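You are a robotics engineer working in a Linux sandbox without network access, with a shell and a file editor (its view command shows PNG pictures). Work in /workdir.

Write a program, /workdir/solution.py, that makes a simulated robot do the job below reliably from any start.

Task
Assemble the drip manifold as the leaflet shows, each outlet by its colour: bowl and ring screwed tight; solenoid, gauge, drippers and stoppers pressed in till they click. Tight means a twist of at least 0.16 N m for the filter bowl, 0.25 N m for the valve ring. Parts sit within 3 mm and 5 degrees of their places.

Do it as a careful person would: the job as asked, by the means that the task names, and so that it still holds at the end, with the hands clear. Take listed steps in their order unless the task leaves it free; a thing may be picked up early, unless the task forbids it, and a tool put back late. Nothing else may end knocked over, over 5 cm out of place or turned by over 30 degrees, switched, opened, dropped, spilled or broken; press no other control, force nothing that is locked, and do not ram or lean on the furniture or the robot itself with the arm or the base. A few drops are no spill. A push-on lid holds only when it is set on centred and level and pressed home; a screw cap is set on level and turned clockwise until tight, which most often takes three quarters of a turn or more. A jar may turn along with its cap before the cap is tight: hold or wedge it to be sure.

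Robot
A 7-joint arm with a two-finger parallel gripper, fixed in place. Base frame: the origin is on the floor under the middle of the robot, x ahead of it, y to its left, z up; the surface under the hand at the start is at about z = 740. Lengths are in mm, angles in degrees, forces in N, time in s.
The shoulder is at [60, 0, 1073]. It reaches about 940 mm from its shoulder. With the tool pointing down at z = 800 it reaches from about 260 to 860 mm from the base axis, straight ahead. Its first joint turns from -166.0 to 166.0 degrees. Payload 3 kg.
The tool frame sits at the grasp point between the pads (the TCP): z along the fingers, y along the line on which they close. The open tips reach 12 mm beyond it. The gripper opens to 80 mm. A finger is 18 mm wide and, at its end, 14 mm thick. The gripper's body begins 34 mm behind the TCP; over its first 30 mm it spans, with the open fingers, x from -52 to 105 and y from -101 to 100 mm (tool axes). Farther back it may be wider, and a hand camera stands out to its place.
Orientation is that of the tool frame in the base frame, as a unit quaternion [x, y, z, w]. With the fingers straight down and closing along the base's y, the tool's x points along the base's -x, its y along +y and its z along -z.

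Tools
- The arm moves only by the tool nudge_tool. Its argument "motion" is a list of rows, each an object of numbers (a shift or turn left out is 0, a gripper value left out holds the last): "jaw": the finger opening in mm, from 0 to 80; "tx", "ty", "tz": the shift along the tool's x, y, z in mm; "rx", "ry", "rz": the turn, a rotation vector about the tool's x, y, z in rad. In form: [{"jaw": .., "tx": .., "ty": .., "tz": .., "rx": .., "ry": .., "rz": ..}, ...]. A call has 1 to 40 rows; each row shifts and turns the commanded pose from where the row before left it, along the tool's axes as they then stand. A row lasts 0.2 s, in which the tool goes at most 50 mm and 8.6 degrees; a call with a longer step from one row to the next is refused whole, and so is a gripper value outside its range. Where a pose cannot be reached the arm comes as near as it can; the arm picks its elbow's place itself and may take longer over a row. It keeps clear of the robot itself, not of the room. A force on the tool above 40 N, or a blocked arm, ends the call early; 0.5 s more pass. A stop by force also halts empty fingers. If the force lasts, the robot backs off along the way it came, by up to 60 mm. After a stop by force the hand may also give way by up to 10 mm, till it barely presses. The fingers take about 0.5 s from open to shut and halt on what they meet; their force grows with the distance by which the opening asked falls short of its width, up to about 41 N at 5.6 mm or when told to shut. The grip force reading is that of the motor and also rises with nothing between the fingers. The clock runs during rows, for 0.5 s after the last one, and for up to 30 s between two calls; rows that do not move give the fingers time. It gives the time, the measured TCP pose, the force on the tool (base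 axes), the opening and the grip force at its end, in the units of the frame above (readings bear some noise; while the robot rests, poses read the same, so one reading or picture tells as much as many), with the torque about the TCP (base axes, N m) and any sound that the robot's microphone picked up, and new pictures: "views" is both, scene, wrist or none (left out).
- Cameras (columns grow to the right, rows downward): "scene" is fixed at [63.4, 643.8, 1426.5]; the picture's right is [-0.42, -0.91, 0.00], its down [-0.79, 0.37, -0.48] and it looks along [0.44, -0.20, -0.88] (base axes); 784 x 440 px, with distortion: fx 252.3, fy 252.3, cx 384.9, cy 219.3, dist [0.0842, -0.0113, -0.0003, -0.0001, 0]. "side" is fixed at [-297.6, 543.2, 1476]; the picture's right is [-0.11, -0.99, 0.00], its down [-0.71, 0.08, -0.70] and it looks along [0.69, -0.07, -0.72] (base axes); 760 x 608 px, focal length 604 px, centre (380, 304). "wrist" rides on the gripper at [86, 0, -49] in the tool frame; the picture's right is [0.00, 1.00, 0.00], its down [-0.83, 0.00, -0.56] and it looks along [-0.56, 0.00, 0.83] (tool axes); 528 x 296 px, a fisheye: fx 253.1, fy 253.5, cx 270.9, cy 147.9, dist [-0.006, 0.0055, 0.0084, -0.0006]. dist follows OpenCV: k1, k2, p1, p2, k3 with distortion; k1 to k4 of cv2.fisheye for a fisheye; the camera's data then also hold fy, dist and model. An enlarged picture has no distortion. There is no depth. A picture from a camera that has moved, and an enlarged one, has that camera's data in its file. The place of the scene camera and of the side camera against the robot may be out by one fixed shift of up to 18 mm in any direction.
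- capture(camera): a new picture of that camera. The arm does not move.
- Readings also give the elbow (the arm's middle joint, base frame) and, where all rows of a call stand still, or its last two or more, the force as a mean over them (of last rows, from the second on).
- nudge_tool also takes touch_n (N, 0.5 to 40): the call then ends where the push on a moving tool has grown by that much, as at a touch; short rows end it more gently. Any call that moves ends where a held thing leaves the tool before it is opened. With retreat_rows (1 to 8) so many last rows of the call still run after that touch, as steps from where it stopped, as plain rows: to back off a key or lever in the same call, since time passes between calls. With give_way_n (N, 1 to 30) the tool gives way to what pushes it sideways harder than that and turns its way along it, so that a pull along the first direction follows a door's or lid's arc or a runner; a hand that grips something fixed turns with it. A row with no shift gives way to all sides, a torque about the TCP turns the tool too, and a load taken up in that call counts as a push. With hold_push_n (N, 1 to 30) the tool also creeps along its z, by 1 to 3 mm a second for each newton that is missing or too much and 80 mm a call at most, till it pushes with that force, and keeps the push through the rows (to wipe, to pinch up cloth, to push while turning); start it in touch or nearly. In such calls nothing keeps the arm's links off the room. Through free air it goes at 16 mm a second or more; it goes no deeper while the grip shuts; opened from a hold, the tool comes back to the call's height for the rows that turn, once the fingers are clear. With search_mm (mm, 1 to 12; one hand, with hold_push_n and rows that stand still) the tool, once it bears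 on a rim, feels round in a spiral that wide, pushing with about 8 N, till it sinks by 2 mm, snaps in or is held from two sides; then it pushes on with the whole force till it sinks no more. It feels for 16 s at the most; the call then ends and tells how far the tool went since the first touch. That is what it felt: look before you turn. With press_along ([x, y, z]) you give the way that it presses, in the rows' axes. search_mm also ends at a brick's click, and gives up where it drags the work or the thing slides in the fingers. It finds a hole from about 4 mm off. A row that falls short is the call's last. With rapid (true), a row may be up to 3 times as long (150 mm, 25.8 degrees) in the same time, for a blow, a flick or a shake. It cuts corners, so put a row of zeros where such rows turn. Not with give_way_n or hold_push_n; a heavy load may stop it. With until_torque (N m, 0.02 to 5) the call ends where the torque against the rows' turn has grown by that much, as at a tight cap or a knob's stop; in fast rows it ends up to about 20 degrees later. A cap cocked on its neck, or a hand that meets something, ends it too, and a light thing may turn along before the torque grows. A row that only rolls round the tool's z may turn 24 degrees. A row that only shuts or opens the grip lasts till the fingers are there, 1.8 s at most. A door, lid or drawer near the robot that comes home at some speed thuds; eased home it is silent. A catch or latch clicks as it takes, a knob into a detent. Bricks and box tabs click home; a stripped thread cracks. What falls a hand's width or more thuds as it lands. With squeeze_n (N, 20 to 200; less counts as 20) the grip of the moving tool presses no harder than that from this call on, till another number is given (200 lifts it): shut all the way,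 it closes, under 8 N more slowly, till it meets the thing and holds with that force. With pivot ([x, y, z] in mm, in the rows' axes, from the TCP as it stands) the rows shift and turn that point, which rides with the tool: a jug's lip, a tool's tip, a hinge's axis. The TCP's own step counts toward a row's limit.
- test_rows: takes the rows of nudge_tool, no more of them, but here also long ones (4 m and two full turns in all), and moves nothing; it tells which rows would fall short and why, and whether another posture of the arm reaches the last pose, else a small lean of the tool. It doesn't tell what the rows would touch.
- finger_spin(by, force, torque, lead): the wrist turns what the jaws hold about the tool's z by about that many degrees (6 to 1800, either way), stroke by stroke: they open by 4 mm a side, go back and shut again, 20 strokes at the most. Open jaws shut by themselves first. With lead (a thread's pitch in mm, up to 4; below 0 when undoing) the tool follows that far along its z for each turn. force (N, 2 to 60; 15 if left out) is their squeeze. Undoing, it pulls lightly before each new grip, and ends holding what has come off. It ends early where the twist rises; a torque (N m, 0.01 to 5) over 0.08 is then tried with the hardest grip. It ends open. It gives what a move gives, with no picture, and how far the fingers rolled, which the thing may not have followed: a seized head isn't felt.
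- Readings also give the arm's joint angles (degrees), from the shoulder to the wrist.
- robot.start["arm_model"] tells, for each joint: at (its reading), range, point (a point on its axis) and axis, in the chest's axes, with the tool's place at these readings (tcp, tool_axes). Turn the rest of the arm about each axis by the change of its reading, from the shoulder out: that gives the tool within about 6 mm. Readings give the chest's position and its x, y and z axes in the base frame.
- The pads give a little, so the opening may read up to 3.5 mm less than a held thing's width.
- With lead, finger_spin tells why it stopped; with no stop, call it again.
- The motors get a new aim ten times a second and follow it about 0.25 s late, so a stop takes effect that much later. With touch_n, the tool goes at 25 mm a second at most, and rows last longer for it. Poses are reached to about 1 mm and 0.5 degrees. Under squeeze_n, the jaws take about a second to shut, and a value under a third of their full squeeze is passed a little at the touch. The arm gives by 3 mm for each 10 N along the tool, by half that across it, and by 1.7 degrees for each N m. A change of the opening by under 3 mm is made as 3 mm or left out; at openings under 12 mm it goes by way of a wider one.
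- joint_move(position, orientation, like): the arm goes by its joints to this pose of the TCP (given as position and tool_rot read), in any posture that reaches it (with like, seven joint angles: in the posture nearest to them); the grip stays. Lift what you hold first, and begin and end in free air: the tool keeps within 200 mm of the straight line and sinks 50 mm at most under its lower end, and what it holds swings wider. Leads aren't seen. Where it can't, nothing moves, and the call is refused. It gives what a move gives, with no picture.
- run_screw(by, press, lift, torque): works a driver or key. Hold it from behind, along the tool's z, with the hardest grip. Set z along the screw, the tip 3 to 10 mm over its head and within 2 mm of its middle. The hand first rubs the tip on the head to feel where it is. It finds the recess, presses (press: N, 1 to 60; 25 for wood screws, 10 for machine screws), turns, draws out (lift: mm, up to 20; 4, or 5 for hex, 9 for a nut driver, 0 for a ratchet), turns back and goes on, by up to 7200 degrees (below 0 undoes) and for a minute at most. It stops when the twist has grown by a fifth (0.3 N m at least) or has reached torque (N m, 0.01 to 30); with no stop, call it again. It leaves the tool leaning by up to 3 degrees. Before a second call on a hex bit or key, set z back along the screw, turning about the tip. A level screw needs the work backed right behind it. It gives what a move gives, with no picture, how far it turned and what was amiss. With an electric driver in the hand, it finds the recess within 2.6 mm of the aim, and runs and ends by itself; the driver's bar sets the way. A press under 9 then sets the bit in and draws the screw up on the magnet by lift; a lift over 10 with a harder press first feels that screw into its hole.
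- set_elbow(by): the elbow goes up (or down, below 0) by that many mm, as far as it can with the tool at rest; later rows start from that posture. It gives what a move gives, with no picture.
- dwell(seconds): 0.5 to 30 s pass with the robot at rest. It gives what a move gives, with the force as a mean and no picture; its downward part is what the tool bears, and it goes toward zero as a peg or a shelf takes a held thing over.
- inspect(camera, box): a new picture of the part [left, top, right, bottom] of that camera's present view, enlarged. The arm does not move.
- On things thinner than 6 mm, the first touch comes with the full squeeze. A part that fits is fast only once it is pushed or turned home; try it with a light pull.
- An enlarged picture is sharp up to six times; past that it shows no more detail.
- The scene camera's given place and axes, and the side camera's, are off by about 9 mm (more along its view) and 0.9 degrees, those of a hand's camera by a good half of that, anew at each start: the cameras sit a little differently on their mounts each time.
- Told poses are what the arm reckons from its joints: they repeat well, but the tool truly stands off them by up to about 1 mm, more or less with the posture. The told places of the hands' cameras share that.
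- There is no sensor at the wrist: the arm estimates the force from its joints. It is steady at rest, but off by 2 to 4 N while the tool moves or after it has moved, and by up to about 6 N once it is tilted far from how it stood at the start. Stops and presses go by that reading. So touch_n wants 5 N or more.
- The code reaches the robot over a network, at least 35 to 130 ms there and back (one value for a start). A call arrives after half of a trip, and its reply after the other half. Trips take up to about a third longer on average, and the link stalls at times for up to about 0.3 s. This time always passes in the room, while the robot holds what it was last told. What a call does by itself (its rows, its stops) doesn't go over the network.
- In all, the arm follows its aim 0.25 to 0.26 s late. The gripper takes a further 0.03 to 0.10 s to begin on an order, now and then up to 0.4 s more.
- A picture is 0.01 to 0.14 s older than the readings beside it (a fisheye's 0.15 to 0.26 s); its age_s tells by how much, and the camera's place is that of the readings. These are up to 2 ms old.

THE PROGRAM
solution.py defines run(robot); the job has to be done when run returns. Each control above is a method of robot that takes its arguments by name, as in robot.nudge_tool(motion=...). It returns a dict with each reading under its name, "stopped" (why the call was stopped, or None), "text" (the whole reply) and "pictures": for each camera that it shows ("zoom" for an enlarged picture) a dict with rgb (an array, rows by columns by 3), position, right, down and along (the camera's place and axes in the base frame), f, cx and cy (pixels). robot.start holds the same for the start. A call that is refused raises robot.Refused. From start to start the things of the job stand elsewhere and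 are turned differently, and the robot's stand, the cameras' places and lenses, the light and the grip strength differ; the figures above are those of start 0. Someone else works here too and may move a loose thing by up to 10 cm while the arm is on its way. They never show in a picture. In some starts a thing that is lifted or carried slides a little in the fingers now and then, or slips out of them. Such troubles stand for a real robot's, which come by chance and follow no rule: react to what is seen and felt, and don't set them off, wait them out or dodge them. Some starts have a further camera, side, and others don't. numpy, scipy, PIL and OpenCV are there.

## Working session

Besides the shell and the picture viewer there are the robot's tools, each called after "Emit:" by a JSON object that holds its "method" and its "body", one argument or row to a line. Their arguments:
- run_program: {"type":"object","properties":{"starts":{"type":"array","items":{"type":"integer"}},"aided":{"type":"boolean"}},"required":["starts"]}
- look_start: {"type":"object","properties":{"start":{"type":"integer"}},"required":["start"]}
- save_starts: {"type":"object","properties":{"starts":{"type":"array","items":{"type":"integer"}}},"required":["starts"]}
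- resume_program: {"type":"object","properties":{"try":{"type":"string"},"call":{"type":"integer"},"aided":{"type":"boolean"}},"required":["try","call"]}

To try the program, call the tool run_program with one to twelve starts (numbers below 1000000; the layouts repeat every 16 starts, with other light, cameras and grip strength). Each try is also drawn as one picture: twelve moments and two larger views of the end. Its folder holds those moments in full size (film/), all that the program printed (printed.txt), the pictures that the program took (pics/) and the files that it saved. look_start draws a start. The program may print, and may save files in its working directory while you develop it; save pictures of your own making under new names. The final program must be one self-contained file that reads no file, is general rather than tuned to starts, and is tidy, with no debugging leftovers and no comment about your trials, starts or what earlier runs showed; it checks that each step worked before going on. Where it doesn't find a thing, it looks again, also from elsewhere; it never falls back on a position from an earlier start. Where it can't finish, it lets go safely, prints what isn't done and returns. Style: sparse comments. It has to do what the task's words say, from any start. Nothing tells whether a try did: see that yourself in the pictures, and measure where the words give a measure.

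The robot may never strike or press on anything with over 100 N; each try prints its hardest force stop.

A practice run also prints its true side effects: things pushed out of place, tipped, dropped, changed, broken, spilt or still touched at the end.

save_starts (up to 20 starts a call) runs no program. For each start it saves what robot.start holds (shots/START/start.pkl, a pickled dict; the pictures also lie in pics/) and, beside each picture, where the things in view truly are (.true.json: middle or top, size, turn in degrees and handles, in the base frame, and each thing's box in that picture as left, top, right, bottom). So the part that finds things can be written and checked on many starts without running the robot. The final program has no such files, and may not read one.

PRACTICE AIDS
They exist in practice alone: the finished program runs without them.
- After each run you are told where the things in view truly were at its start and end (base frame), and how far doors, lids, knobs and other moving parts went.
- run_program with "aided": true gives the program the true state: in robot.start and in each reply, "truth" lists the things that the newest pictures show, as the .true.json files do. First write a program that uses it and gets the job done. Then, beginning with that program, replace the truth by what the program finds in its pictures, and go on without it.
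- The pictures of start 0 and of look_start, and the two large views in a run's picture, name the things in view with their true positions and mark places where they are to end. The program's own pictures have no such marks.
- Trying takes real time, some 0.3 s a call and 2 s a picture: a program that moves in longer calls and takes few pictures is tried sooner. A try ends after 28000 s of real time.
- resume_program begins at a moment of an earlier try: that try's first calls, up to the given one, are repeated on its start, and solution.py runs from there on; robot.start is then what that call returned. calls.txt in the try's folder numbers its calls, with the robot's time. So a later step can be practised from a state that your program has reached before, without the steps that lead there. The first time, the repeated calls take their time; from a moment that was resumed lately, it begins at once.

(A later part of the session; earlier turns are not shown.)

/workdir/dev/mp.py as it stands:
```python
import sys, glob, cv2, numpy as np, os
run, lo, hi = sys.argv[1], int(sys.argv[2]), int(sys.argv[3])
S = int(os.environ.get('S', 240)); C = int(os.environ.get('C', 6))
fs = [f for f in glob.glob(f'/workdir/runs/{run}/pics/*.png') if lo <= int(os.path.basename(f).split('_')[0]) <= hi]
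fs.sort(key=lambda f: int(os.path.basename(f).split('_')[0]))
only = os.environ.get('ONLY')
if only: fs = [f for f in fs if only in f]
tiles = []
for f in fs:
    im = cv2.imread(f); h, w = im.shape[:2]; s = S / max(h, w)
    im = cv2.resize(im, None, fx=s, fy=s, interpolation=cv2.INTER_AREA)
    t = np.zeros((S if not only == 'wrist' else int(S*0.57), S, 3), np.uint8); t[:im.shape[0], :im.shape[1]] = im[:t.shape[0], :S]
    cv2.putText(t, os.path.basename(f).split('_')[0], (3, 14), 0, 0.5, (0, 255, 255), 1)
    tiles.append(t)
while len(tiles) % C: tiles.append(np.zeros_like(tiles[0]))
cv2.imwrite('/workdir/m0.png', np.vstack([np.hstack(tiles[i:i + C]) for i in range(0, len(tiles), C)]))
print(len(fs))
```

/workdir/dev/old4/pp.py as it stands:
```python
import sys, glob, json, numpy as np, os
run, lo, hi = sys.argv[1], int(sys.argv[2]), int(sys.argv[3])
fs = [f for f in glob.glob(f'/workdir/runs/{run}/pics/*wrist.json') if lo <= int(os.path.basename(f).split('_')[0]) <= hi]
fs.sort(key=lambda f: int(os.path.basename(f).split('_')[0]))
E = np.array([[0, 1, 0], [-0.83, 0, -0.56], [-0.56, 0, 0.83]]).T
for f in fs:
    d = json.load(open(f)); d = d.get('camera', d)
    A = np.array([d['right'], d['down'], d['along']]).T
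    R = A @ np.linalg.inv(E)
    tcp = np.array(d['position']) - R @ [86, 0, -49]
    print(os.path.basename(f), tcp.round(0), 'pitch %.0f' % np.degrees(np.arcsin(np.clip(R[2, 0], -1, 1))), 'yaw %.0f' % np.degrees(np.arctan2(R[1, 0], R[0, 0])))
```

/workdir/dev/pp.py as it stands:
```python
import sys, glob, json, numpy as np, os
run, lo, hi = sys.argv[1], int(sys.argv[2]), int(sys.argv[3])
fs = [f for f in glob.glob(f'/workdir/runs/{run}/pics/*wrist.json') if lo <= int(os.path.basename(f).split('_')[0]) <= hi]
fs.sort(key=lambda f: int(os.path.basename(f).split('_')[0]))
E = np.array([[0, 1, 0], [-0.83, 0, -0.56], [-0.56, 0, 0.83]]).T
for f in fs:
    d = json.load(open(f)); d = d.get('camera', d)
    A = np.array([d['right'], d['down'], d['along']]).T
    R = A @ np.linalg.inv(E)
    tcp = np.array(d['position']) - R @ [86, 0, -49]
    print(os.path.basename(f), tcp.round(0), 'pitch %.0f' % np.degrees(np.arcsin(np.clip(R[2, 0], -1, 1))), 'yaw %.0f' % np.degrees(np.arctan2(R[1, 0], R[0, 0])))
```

```bash
cd /workdir; sed -n 1601,1900p solution.py
```

```text
    def __init__(self, arm, bench, planner):
        self.arm, self.bench, self.planner = arm, bench, planner
        self.surveys = 0

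    @property
    def front(self):
        """The heading from the manifold to the robot's side of it."""
        return self.bench.frame.yaw - 90

    def look_at(self, point, *choices):
        for pose in self.planner.outlooks(point, *choices)[:2]:
            with suppress(Trouble):
                self.planner.travel(pose)
                return True
        return False

    def picture(self, point=None, size=None):
        """A view in which all but the loose parts is masked."""
        view = self.bench.mask(self.arm.picture(point, size))
        if self.arm.held:
            view.cover(self.arm.pose.carry(self.arm.held), 4)
        return view

    def find_manifold(self):
        kinematics = self.arm.kinematics
        ahead = bearing(self.arm.position - kinematics.shoulder)
        found = []
        for swing in (0, 30, -30, 60, -60):
            position = kinematics.shoulder * [1, 1, 0] + 470 * heading(ahead + swing) + (TABLE + 380) * UP
            rot = attitude(ahead + swing + 180, 18)
            pose = Pose(position, rot, joints=kinematics.postures(position[None], rot[None])[0][0])
            if self.bench.frame is None:
                self.arm.swing(pose)
                self.arm.nudge([row()])
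            else:
                self.planner.travel(pose)
            found.append(spot_manifold(self.arm.picture()))
            if found[-1][1] > 0.65 - 0.015 * len(self.bench.fitted):
                break
        frame, score = max(found, key=lambda spotted: spotted[1])
        if score < 0.35:
            raise Trouble("the manifold can't be found")
        return frame

    def read_leaflet(self):
        """Finds the leaflet and gives the outlets' colours."""
        bench = self.bench
        guess = bench.frame.nudged([-130, 210, 0])
        bench.leaflet = bench.frame.nudged([-130, 110, 0])
        for x, distance in ((-150, 420), (0, 380), (-60, 330), (-300, 420), (100, 420)):
            if self.look_at(bench.frame.world([x, 200, 80]), (distance, distance + 40), (-10, 0), [self.front]):
                leaflet, score = spot_leaflet(self.arm.picture(), guess)
                if score > 0.6:
                    bench.leaflet = leaflet
                    colours = read_plan(self.arm.picture(leaflet.world(sheet(PLAN_DOTS.mean(0))), 130), leaflet)
                    if colours:
                        return colours
        raise Trouble("the leaflet can't be read")

    def calibrate(self, spin):
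        """Finds how the hand camera really sits, and its colour cast, from views of the outlets."""
        bench, views = self.bench, []
        for swing, pitch, distance in ((0, 30, 300), (0, 0, 200), (70, 22, 210), (-70, 22, 210)):
            middle = bench.frame.world(65 * UP)
            yaws = self.front + spin + swing * np.array([1, 0.8])
            if self.look_at(middle, distance + np.array([0, 30, 60]), (pitch, pitch - 8), yaws):
                views.append(self.arm.picture(middle, 210))
        bench.frame, self.arm.mount = fit_mount(views, bench.frame)
        top = views[0].project(bench.frame.world(grid((-70, 70), (-5, 5), 55, 5)))
        grey = np.median(views[0].sample(views[0].image, top), 0)
        self.arm.gain = self.arm.gain * grey.mean() / grey

    def close_up(self, part):
        return self.arm.picture(part.middle, 1.4 * max(part.kind.height, 2 * part.kind.radius) + 25)

    def port_view(self, point, size):
        """An enlarged view in which the fitted and held parts are masked."""
        view = self.arm.picture(point, size)
        shut = any(part.kind is BONNET for part in self.bench.fitted)
        for part in self.bench.fitted:
            if not (shut and part.kind in (DIAPHRAGM, SPRING, BONNET, RING)):
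                view.cover(self.bench.placed(part), 0.5)
        if self.arm.held:
            view.cover(self.arm.pose.carry(self.arm.held), 1.5)
        return view

    def realign(self):
        """Measures anew where the manifold stands, looking for it from afar if it has moved much."""
        bench = self.bench
        for attempt in range(3):
            if attempt:
                bench.frame = replace(self.find_manifold(), z=bench.frame.z)
            ports = [port for port in (GAUGE_PORT, *OUTLETS) if bench.is_open(port)]
            middle = bench.frame.world(np.mean([port.top for port in ports], 0))
            if self.look_at(middle, (230, 260), (25, 15, 5)):
                view = self.port_view(middle, 240)
                frame = match_ports(view, bench.frame, ports, 17, 10 if len(ports) > 2 else 1)[0]
                frame, support = fit_rims(view, frame, ports, [3, 3, 1.5, 0.5])
                shown = view.shows(view.project(frame.world([port.top for port in ports]))).sum()
                if support > 14 * max(shown, 0.6 * len(ports)):
                    bench.frame = replace(frame, z=bench.frame.z)
                    return
        raise Trouble("the manifold's ports can't be made out")

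    def study(self, place):
        return self.bench.learn(self.picture(place, 125), place)

    def scan(self, but=None):
        """Brings what is known of the loose things up to date with what the camera sees now."""
        view = self.picture()
        self.bench.note_racks(view)
        for place in self.bench.doubts(view):
            if but is None or length(place - but) > 1:
                self.study(place)

    def survey(self):
        """Looks over the whole bench, each time from other places."""
        self.bench.blemishes = []
        shift, spin = ((0, 0), (130, 40), (-65, -40))[self.surveys % 3]
        self.surveys += 1
        stations = [(x, -120) for x in (-470, -210, 50, 310)] + [(x, 130) for x in (310, 50, -210, -470)]
        for x, y in stations:
            point = self.bench.frame.world([x + shift, y, 0])
            if self.look_at(point, (340, 380, 420), (30, 20, 10, 0), self.front + spin + np.array([0, -20, 20])):
                self.scan()

    def find(self, kind):
        """The surest finds of that kind, the best first. The longer it is missed, the poorer a likeness will do."""
        for attempt in range(5):
            parts = sorted((part for part in self.bench.loose if part.kind is kind), key=lambda part: -part.score)
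            if parts:
                self.bench.missed = None
                return [part for part in parts if part.score > parts[0].score - 0.2]
            self.bench.missed = kind if attempt > 1 else None
            self.survey()
        raise Hopeless(f"no {kind.name} can be found")

    def search(self, point):
        """Looks round a place from two sides."""
        self.bench.blemishes = []
        for side in (0, 180):
            yaws = self.front + side + np.arange(-60, 61, 30)
            if self.look_at(np.array([*point[:2], TABLE]), (300, 340), (30, 20, 10, 0), yaws):
                self.scan()


# ---------------------------------------------------------------- doing the job

class Fitter:
    def __init__(self, robot):
        self.arm, self.bench = Arm(robot), Bench()
        self.planner = Handler(self.arm, self.bench)
        self.scout = Scout(self.arm, self.bench, self.planner)
        self.grasp = self.imprint = None
        self.seated = self.tight = False
        self.fumbles = self.misses = self.clicks = self.turned = 0

    def prepare(self):
        """Gets to know the bench and gives the steps of the job."""
        for spin in (0, 25, -25):
            with suppress(Trouble):
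                self.bench.frame = self.scout.find_manifold()
                colours = self.scout.read_leaflet()
                self.scout.calibrate(spin)
                self.scout.survey()
                fittings = [Step(FITTINGS[colour], port, 55, "press") for colour, port in zip(colours, OUTLETS)]
                return FIRST_STEPS + fittings
        raise Hopeless("the manifold or its leaflet can't be made out")

    # -- taking parts

    def fetch(self, step):
        """Takes a part for the step, or lays one out afresh if none can go straight to its place."""
        parts = self.scout.find(step.kind)
        self.fumbles += 1
        if (self.fumbles % 4 == 0 or parts[0].score < 0.5) and (grasp := self.planner.wide_grasp(parts[0])):
            self.pull_out(parts[0], grasp)
            return self.park(step)
        for part in parts:
            grasp = self.planner.direct_grasp(part, step)
            if grasp:
                return self.pick(part, grasp)
        options = [(part, grasp) for part in parts if (grasp := self.planner.any_grasp(part, step))]
        if not options:
            self.bench.loose = [part for part in self.bench.loose if part not in parts]
            self.scout.search(parts[0].middle)
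            raise Trouble(f"the {step.kind.name} lies where the hand can't take it")
        self.pick(*min(options, key=lambda option: option[1].pose.cost))
        self.park(step)

    def pick(self, part, grasp):
        arm, bench = self.arm, self.bench
        arm.jaws(grasp.opening)
        self.planner.travel(grasp.pose.raised(HOVER))
        self.scout.scan(but=part.middle)
        noted = self.scout.study(part.middle)
        seen = noted and noted.facing(part.axis)
        if not (seen and seen.kind is part.kind and length(seen.middle - part.middle) < 8
                and angle_between(seen.axis, part.axis) < 15):
            if not bench.has(part.kind, part.middle, 130):
                self.scout.search(part.middle)
            raise Trouble(f"the {part.kind.name} isn't where it was")
        spin = turn(np.radians(wrap(bearing(seen.axis) - bearing(part.axis))) * UP * (15 < part.tilt < 165))
        pose = Pose(seen.middle + spin @ (grasp.pose.position - part.middle), spin @ grasp.pose.rot)
        solid = hand(grasp.opening)
        pose.position[2] += max(0, seen.lowest + FLOOR_GAP - solid.lowest(pose.position, pose.rot))
        if solid.gap(pose.position, pose.rot, near(bench.obstacles(noted), pose.position)) < 0.5:
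            raise Trouble(f"something is in the way of the {part.kind.name}")
        self.grip(seen, replace(grasp, pose=pose))
        bench.loose.remove(noted)

    def pull_out(self, part, grasp):
        """Takes a part that seems to lean on something, so that it can be put down flat."""
        self.arm.jaws(grasp.opening)
        self.planner.travel(grasp.pose.raised(HOVER))
        self.bench.loose.remove(part)
        self.grip(part, grasp)

    def grip(self, part, grasp):
        """Comes down on the part, shuts the fingers on it and notes how it looks in them."""
        arm = self.arm
        self.grasp, self.misses = grasp, 0
        arm.descend(grasp.pose)
        arm.jaws(0, squeeze_n=grasp.squeeze)
        if not self.holding():
            raise Trouble(f"the fingers didn't close on the {part.kind.name}")
        held, self.fumbles = grasp.settled(arm.pose.relative(part)), 0
        arm.held, self.imprint = held, Imprint(self.scout.close_up(arm.pose.carry(held)), arm.pose, held)

    def holding(self):
        return -4.8 < self.arm.opening - self.grasp.width < 2 + self.grasp.slack

    def let_go(self, room):
        self.arm.jaws(max(self.grasp.width, self.arm.opening) + room)
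        self.arm.held = None

    def park(self, step):
        arm = self.arm
        for _ in range(3):
            pose = self.planner.parking(step, self.grasp)
            self.planner.carry(pose.raised(HOVER))
            self.scout.scan()
            obstacles = near(self.bench.obstacles(), pose.position)
            if hand(self.grasp.opening, arm.held).gap(pose.position, pose.rot, obstacles) > 3:
                break
        else:
            raise Trouble("things keep getting in the way")
        arm.descend(pose.raised(20 if self.grasp.slack else 8))
        self.sink(pose, 5)
        part = arm.pose.carry(arm.held)
        self.let_go(13)
        arm.glide(arm.pose.raised(HOVER), 20, rest=1)
        if arm.rot[2, 0] < -0.3:
            self.scout.look_at(part.middle, (220, 260))
        self.scout.study(part.middle)
        if not self.bench.has(part.kind, part.middle, 60):
            self.scout.search(part.middle)

    # -- putting them in

    def sight_port(self, step):
        """The manifold's frame as the step's port shows it from where the hand is now."""
        bench = self.bench
        own = SOCKET if step.kind is RING else step.port
        ports = [own] + [port for port in (VALVE, GAUGE_PORT, *OUTLETS) if own is not SOCKET and port is not own
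                         and bench.is_open(port) and length(port.top - own.top) < (80 if step.kind is BOWL else 60)]
        middle = bench.frame.world(np.mean([port.top for port in ports], 0))
        spread = max(length(bench.frame.world(port.top) - middle) + port.radius for port in ports)
        view = self.scout.port_view(middle, 2 * spread + 30)
        frame = match_ports(view, bench.frame, ports, 6, 0)[0]
        frame, support = fit_rims(view, frame, ports, [2, 2, 0.3, 0.1])
        if support < 12:
            self.scout.realign()
            raise Trouble("the port isn't where it was")
        if own is not SOCKET:
            bench.frame = replace(frame, z=bench.frame.z)
        return frame

    def aim(self, step, goal):
        """Hovers over the port, measures it and the held part, and gives the pose at which the part is in."""
        arm, bench = self.arm, self.bench
        height = bench.frame.local(goal.carry(arm.held).foot)[2]
        top = bench.frame.world(SOCKET.top if step.kind is RING else step.port.top)
        for clearance in range(50, 111, 10):
            hover = goal.raised(top[2] - bench.frame.z - height + clearance)
            camera = arm.camera(hover)
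            if camera.shows(camera.project(top), 28):
                break
        self.planner.carry(hover)
        arm.held = self.imprint.follow(self.scout.close_up(arm.pose.carry(self.imprint.held)), arm.pose)
        frame = self.sight_port(step)
        rot = attitude(bearing(goal.rot[:, 0]), upright_pitch(arm.held))
        goal = Pose(frame.world(step.port.at(height)) - rot @ arm.held.foot, rot)
        if hand(self.grasp.width + 5).gap(goal.position, goal.rot, near(bench.obstacles(), goal.position)) < -1:
            raise Trouble("the hand doesn't fit as it was meant to")
        return goal

    def sink(self, goal, limit, rest=None):
        """Goes down by small steps till it is at `goal`, pushes with `limit` or a click is heard, then eases off.
```

```bash
cd /workdir; sed -n 1901,2152p solution.py
```

```text
        Gives how far above `goal` the hand has stayed.
        """
        arm, clicks = self.arm, self.arm.clicks
        rest = arm.weigh() if rest is None else rest
        give = arm.rot @ (GIVE * (UP @ arm.rot))
        for _ in range(60):
            load, left = arm.force - rest, arm.position[2] - goal.position[2]
            if left < 0.4 or load[2] > limit or length(arm.force) > 33 or arm.clicks > clicks:
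                break
            if load[2] < 3 and limit < 15:
                arm.weigh((goal.position - arm.position) * [0.7, 0.7, 0] - min(left, 3) * UP)
            else:
                aside = load * [1, 1, 0]
                arm.weigh(0.1 * unit(aside) * max(0, length(aside) - 4) - (4.5 if load[2] < 17 else 3) * give)
        left, push = arm.position[2] - goal.position[2], (arm.force - rest)[2]
        if push > 3:
            arm.weigh((push - 1) * give)
        return left

    def enter(self, step, goal):
        """Lowers the held part into its port, feeling for the way if it bears on a rim; gives the force at rest."""
        arm, short = self.arm, {"drop": 4.0, "press": 6.0, "screw": 10.5}[step.way]
        top = max([step.port.top[2]] + [part.at(part.kind.height)[2] for part in self.bench.fitted
                                        if length((part.foot - step.port.top)[:2]) < 1])
        arm.descend(goal.raised(top + 5 - self.bench.frame.local(goal.carry(arm.held).foot)[2]))
        rest = arm.weigh()
        left = self.sink(goal, 8, rest)
        if left > short:
            arm.nudge([row()] * 2, hold_push_n=9, search_mm=5, press_along=(-UP @ arm.rot).tolist())
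            left = arm.position[2] - goal.position[2]
            arm.weigh(1.5 * UP)
        if left > short or not self.holding():
            self.misses += 1
            raise Trouble(f"the {step.kind.name} doesn't go in")
        return rest

    def free_sweep(self, centre):
        """How far the hand can turn back, and then on, round a port without meeting anything."""
        arm, obstacles = self.arm, near(self.bench.obstacles(), centre)
        solid, yaw = hand(self.grasp.width + 7), bearing(arm.rot[:, 0])
        spare = np.degrees([arm.joints[6] - arm.kinematics.low[6], arm.kinematics.high[6] - arm.joints[6]]) - 12
        angles = np.arange(-int(spare[0]), spare[1], 5)
        free = {angle: solid.gap(centre - 2 * UP, attitude(yaw - angle), obstacles) > 1 for angle in angles}
        runs = [list(run) for clear, run in itertools.groupby(angles, key=free.get) if clear]
        if not runs:
            raise Trouble("there is no room to turn the hand")
        run = min(runs, key=lambda run: max(run[0], -run[-1], 0))
        return run[0], min(run[-1] - 10, run[0] + 250)

    def twist(self, centre, degrees, pace, **options):
        """Turns the held part clockwise round its port, following the thread; tells whether the twist stopped it."""
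        arm = self.arm
        count, yaw = int(np.ceil(degrees / pace)), bearing(arm.rot[:, 0])
        stroke = row(-UP @ arm.rot * LEAD * degrees / count / 360, -UP @ arm.rot * np.radians(degrees / count))
        stopped = arm.nudge([stroke] * count, pivot=((centre - arm.position) * [1, 1, 0] @ arm.rot).tolist(), **options)
        self.turned += (yaw - bearing(arm.rot[:, 0]) + 20) % 360 - 20
        if stopped and "torque" not in stopped:
            raise Trouble(f"the turning was stopped: {stopped}")
        return bool(stopped)

    def is_tight(self, step, centre):
        """Turns on by small steps till the twist is well beyond what the step asks, if it gets there."""
        twists = []
        for _ in range(6):
            self.twist(centre, 2.5, 2.5)
            twists.append(self.arm.reply["moment"][2])
            if len(twists) > 1 and np.mean(twists[-2:]) > step.twist + 0.29:
                return True
        return np.mean(twists) > step.twist + 0.15

    def regrip(self, pose):
        """Opens the fingers, turns the hand back to `pose` and shuts them again."""
        arm = self.arm
        back = (bearing(pose.rot[:, 0]) - bearing(arm.rot[:, 0]) + 40) % 360 - 40
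        count = int(abs(back) / 22) + 1
        arm.jaws(self.grasp.width + 7)
        arm.nudge([row(spin=UP @ arm.rot * np.radians(back) / count)] * count)
        arm.glide(pose)
        arm.jaws(0)
        if not self.holding():
            raise Trouble("the part has left its thread")

    def screw(self, step, centre):
        """Turns the held part, stroke by stroke, till it is tight; the strokes are short at the thread's end."""
        arm = self.arm
        first, last = self.free_sweep(centre)
        start, at = attitude(bearing(arm.rot[:, 0]) - first), 0.0
        for _ in range(60):
            stroke = min(last - at, max(THREAD + 30 - self.turned, 45))
            if stroke > 10:
                stopped = self.twist(centre, stroke, 7.5, until_torque=0.5)
                if (stopped or self.turned > THREAD) and self.is_tight(step, centre):
                    if self.turned < THREAD / 2:
                        raise Hopeless(f"the {step.kind.name} jams on its thread")
                    return
                if self.turned > 2 * THREAD:
                    break
            self.regrip(Pose(np.array([*centre[:2], arm.position[2]]), start))
            at = first
        raise Hopeless(f"the {step.kind.name} doesn't get tight")

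    def insert(self, step):
        """Carries the held part to its port and puts it in."""
        arm = self.arm
        usable = (working_pitches(self.grasp.pose.carry(arm.held), step) and abs(arm.held.axis[1]) < 0.5
                  and self.misses < 2 and not self.grasp.slack)
        options = usable and self.planner.placings(step, arm.held, self.bench.obstacles())
        if not options:
            return self.park(step)
        goal = self.aim(step, options[0])
        self.clicks, self.turned = arm.clicks, 0
        rest = self.enter(step, goal)
        self.seated = True
        if step.way == "screw":
            arm.weigh(-1.5 * UP)
            self.screw(step, goal.carry(arm.held).foot * [1, 1, 0] + goal.position[2] * UP)
            self.tight = True
        elif step.way == "press" and arm.clicks == self.clicks:
            self.sink(goal.raised(-4), 29, rest)
        self.withdraw()

    def withdraw(self):
        arm = self.arm
        self.let_go(5)
        arm.glide(arm.pose.raised(20), 10)
        arm.glide(arm.pose.raised(70 if arm.rot[2, 0] < -0.4 else 40), rest=1)

    # -- checking and mending

    def tamp(self, step):
        """Presses a part home from above with the fingertips."""
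        arm, bench = self.arm, self.bench
        shoulder = max(height for radius, height in step.kind.profile if radius > 4.5)
        tips = bench.frame.world(step.port.at(step.seat + shoulder))
        arm.jaws(7)
        poses = [Pose(tips + 12 * UP, attitude(yaw)) for yaw in range(0, 360, 15)]
        for pose in self.planner.workable(poses, hand(7), bench.obstacles(), 2, HOVER)[:1]:
            self.planner.travel(pose.raised(HOVER))
            arm.descend(pose.raised(12))
            rest = arm.weigh()
            self.sink(pose.raised(-3), 8, rest)
            arm.glide(pose.raised(HOVER), 20, rest=1)

    def retake(self, step, part):
        """Takes hold again of a part that is at its port but not home, to screw it on or to lay it out afresh."""
        arm, obstacles = self.arm, self.bench.obstacles()
        grasp = next((grasp for pitch in working_pitches(part, step)
                      for grasp in self.planner.working_grasps(part, pitch, obstacles)), None)
        if grasp is None:
            raise Hopeless(f"the {step.kind.name} sits badly and can't be taken again")
        arm.jaws(grasp.opening)
        self.planner.travel(grasp.pose.raised(HOVER))
        self.grip(part, grasp)
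        if step.way == "screw":
            self.screw(step, arm.position - max(0, part.foot[2] - self.bench.placed(step.home).foot[2]) * UP)
            self.tight = True
            self.withdraw()
        else:
            self.seated, self.misses = False, 2
            arm.glide(arm.pose.raised(HOVER), 10)

    def at_port(self, step):
        """The step's part as the camera sees it at its port, or None if it isn't seen there from several sides."""
        for side in (None, 50, -50):
            if side is not None:
                self.scout.realign()
            home = self.bench.placed(step.home)
            if side is None or self.scout.look_at(home.middle, (200, 240), (10, 0, 20), [self.scout.front + side]):
                view = self.scout.close_up(home)
                seen = fit_part(view, home, np.eye(3), [0.7, 0.7, 3, 2, 2, 0.1], home.foot, 3.0)
                if min(seen.score, Patch(view, step.kind, seen.middle).agreement(seen)) > 0.3:
                    return seen
        return None

    def confirm(self, step):
        """Tells whether the part that has been put in is home and fast; if not, it is seen to."""
        if self.arm.clicks > self.clicks if step.way == "press" else self.tight:
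            return True
        seen, home = self.at_port(step), self.bench.placed(step.home)
        if seen is None:
            self.seated = False
            self.scout.search(home.foot)
        elif step.way == "press" and self.misses < 2:
            self.misses += 1
            self.tamp(step)
        elif step.way == "drop" and seen.foot[2] - home.foot[2] < 4.5 and seen.tilt < 12:
            return True
        else:
            self.retake(step, seen)
        return False

    def recover(self):
        """Gets the hand clear, and looks for a part that has left it."""
        arm = self.arm
        self.planner.shunned.append(self.planner.goal)
        arm.nudge([row()] * 3)
        lost = arm.held is not None and not self.holding()
        place = arm.position
        if arm.held is None or lost or self.seated:
            arm.held = None
            arm.jaws(max(arm.opening, self.grasp.width if self.grasp else 0) + 6)
        if arm.position[2] < TABLE + 170:
            arm.line(arm.pose.raised(HOVER), 20, rest=1)
        if lost and not self.seated:
            self.scout.search(place)

    def do(self, step):
        self.seated = self.tight = False
        self.planner.shunned, reason = [], "it never came home"
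        for _ in range(24):
            try:
                if self.seated:
                    if self.confirm(step):
                        break
                elif self.arm.held is None:
                    self.fetch(step)
                else:
                    self.insert(step)
            except Trouble as trouble:
                reason = str(trouble)
                with suppress(Trouble):
                    self.recover()
        else:
            raise Hopeless(f"the {step.kind.name} couldn't be fitted ({reason})")
        self.bench.fitted.append(step.home)
        if step.way == "screw":
            with suppress(Trouble):
                self.scout.realign()

    def retire(self, step):
        """Lets go safely of what the hand still holds and takes the hand up, clear of everything."""
        arm = self.arm
        with suppress(Trouble):
            if arm.held and self.seated:
                self.withdraw()
            elif arm.held:
                self.park(step)
        with suppress(Trouble):
            arm.line(arm.pose.raised(max(0, TABLE + 260 - arm.position[2])))


def run(robot):
    fitter, steps = Fitter(robot), list(FIRST_STEPS)
    try:
        steps = fitter.prepare()
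        while steps:
            fitter.do(steps[0])
            steps.pop(0)
    except Hopeless as reason:
        print(f"Stopped, as {reason}. Not fitted: {', '.join(step.kind.name for step in steps)}.")
    fitter.retire(steps[0] if steps else None)
```

```bash
cd /workdir/dev; for s in 212 213 214 215 216 217 218 219 220 221 222 223; do echo "== $s: $(python pp.py 030_start$s 100 2000 | wc -l) wrist captures; high ones:"; python pp.py 030_start$s 100 2000 | tr -d '[]' | awk '$4+0>900 {printf "%s(%s,%s,%s) ", $1,$2,$3,$4} END {print ""}' | sed 's/_wrist.json//g'; done
```

```text
== 212: 33 wrist captures; high ones:
285(409.,620.,954.) 291(355.,635.,954.) 644(613.,127.,954.) 649(593.,107.,954.) 
== 213: 19 wrist captures; high ones:

== 214: 29 wrist captures; high ones:
731(569.,-442.,954.) 737(531.,-480.,954.) 
== 215: 21 wrist captures; high ones:

== 216: 32 wrist captures; high ones:

== 217: 25 wrist captures; high ones:

== 218: 22 wrist captures; high ones:

== 219: 21 wrist captures; high ones:

== 220: 24 wrist captures; high ones:

== 221: 26 wrist captures; high ones:

== 222: 30 wrist captures; high ones:
259(163.,592.,954.) 263(115.,581.,954.) 854(663.,64.,954.) 860(643.,45.,953.) 
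== 223: 27 wrist captures; high ones:
240(341.,699.,940.) 246(344.,758.,955.) 
```

```bash
cd /workdir/dev; python pp.py 030_start212 230 345; python pp.py 030_start212 600 720; C=8 S=200 python mp.py 030_start212 255 345; cp ../m0.png ../m1.png;  C=8 S=200 python mp.py 030_start212 615 700; python - <<'E'
import cv2,numpy as np
a=cv2.imread('/workdir/m1.png');b=cv2.imread('/workdir/m0.png')
cv2.imwrite('/workdir/m0.png',np.vstack([a,b]))
E
```

```text
230_wrist.json [233. 396. 824.] pitch -0 yaw -90
267_wrist.json [402. 648. 822.] pitch 0 yaw -135
285_wrist.json [409. 620. 954.] pitch 29 yaw 165
291_wrist.json [355. 635. 954.] pitch 30 yaw -15
296_wrist.json [387. 632. 821.] pitch 0 yaw -75
333_wrist.json [328. 323. 822.] pitch 0 yaw -120
627_wrist.json [536.  35. 817.] pitch 45 yaw 104
644_wrist.json [613. 127. 954.] pitch 30 yaw 165
649_wrist.json [593. 107. 954.] pitch 30 yaw 105
654_wrist.json [595. 145. 834.] pitch -10 yaw 138
674_wrist.json [352. 311. 817.] pitch -10 yaw -13
689_wrist.json [346. 312. 818.] pitch 44 yaw -15
22
18
```

View /workdir/m0.png

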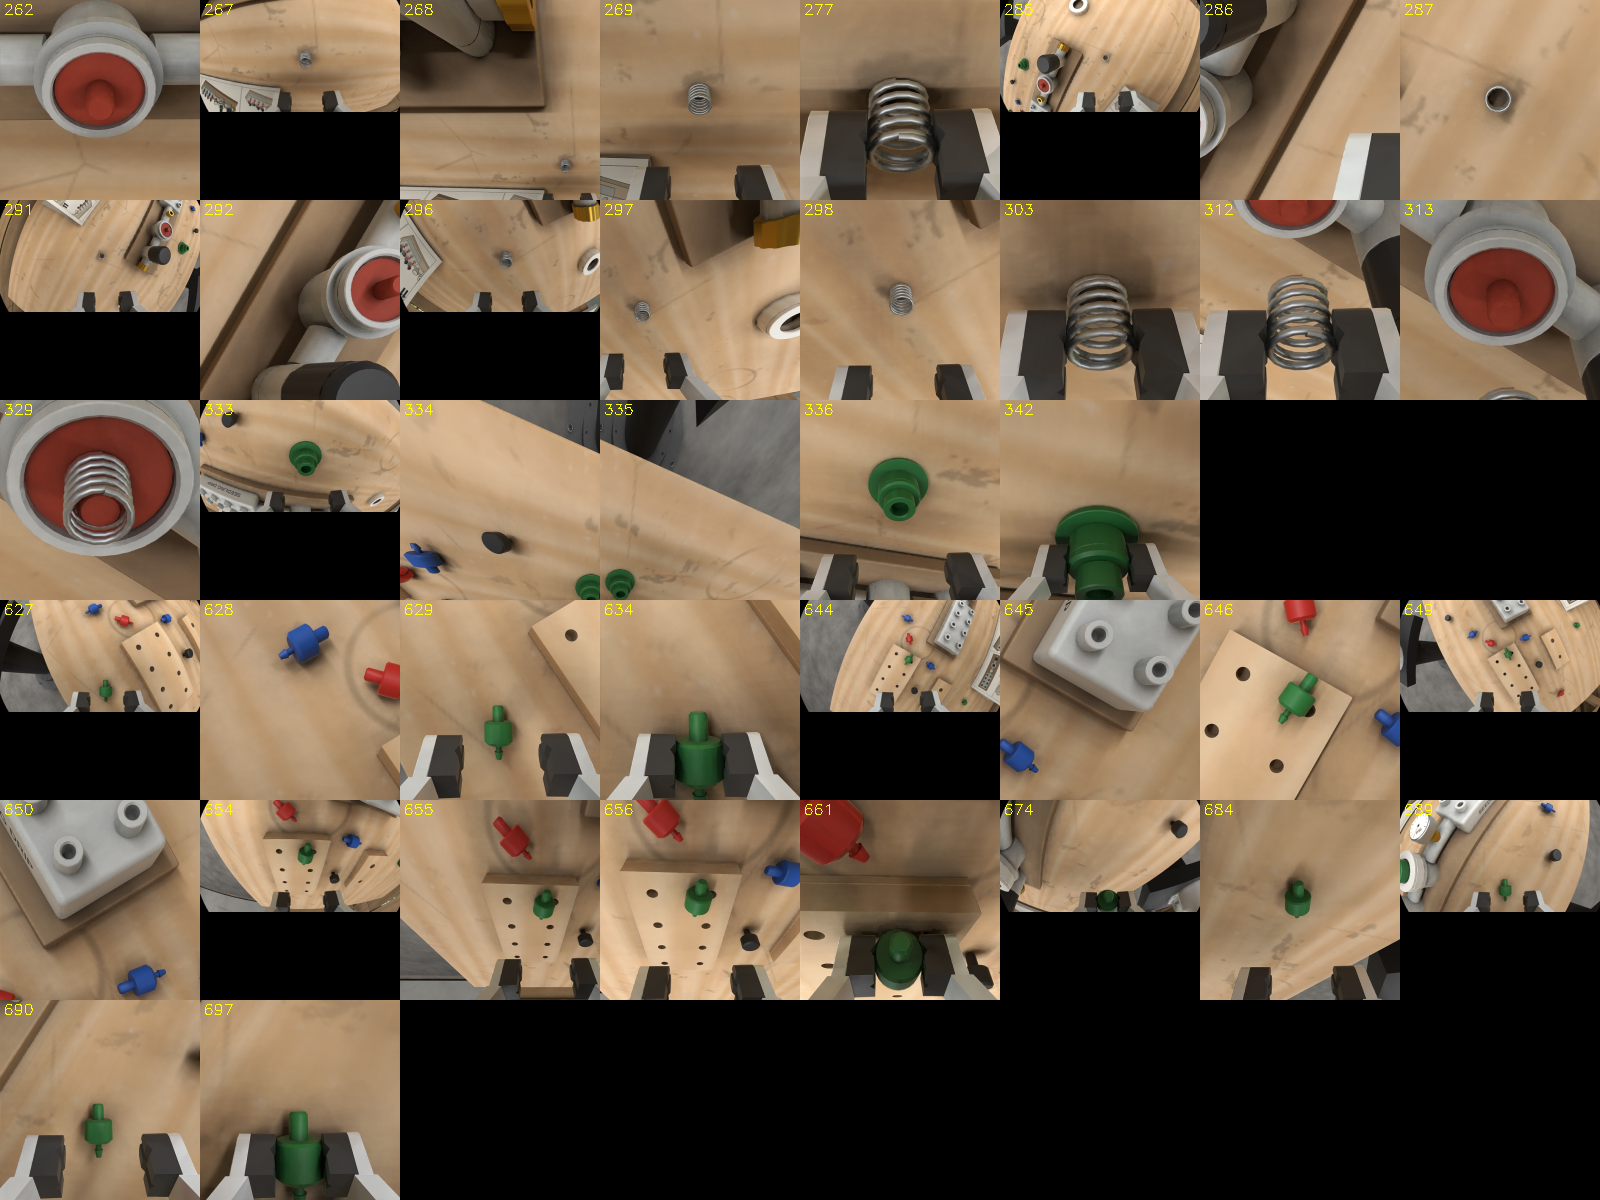

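```bash
cd /workdir/dev; i=0; for a in "214 712 765" "222 238 290" "222 835 885" "223 222 270"; do set -- $a; C=10 S=160 python mp.py 030_start$1 $2 $3; cp ../m0.png ../mm$i.png; i=$((i+1)); done; python - <<'E'
import cv2,numpy as np
cv2.imwrite('/workdir/m0.png',np.vstack([cv2.imread(f'/workdir/mm{i}.png') for i in range(4)]))
E
rm ../mm?.png
```

```text
19
11
18
14
```

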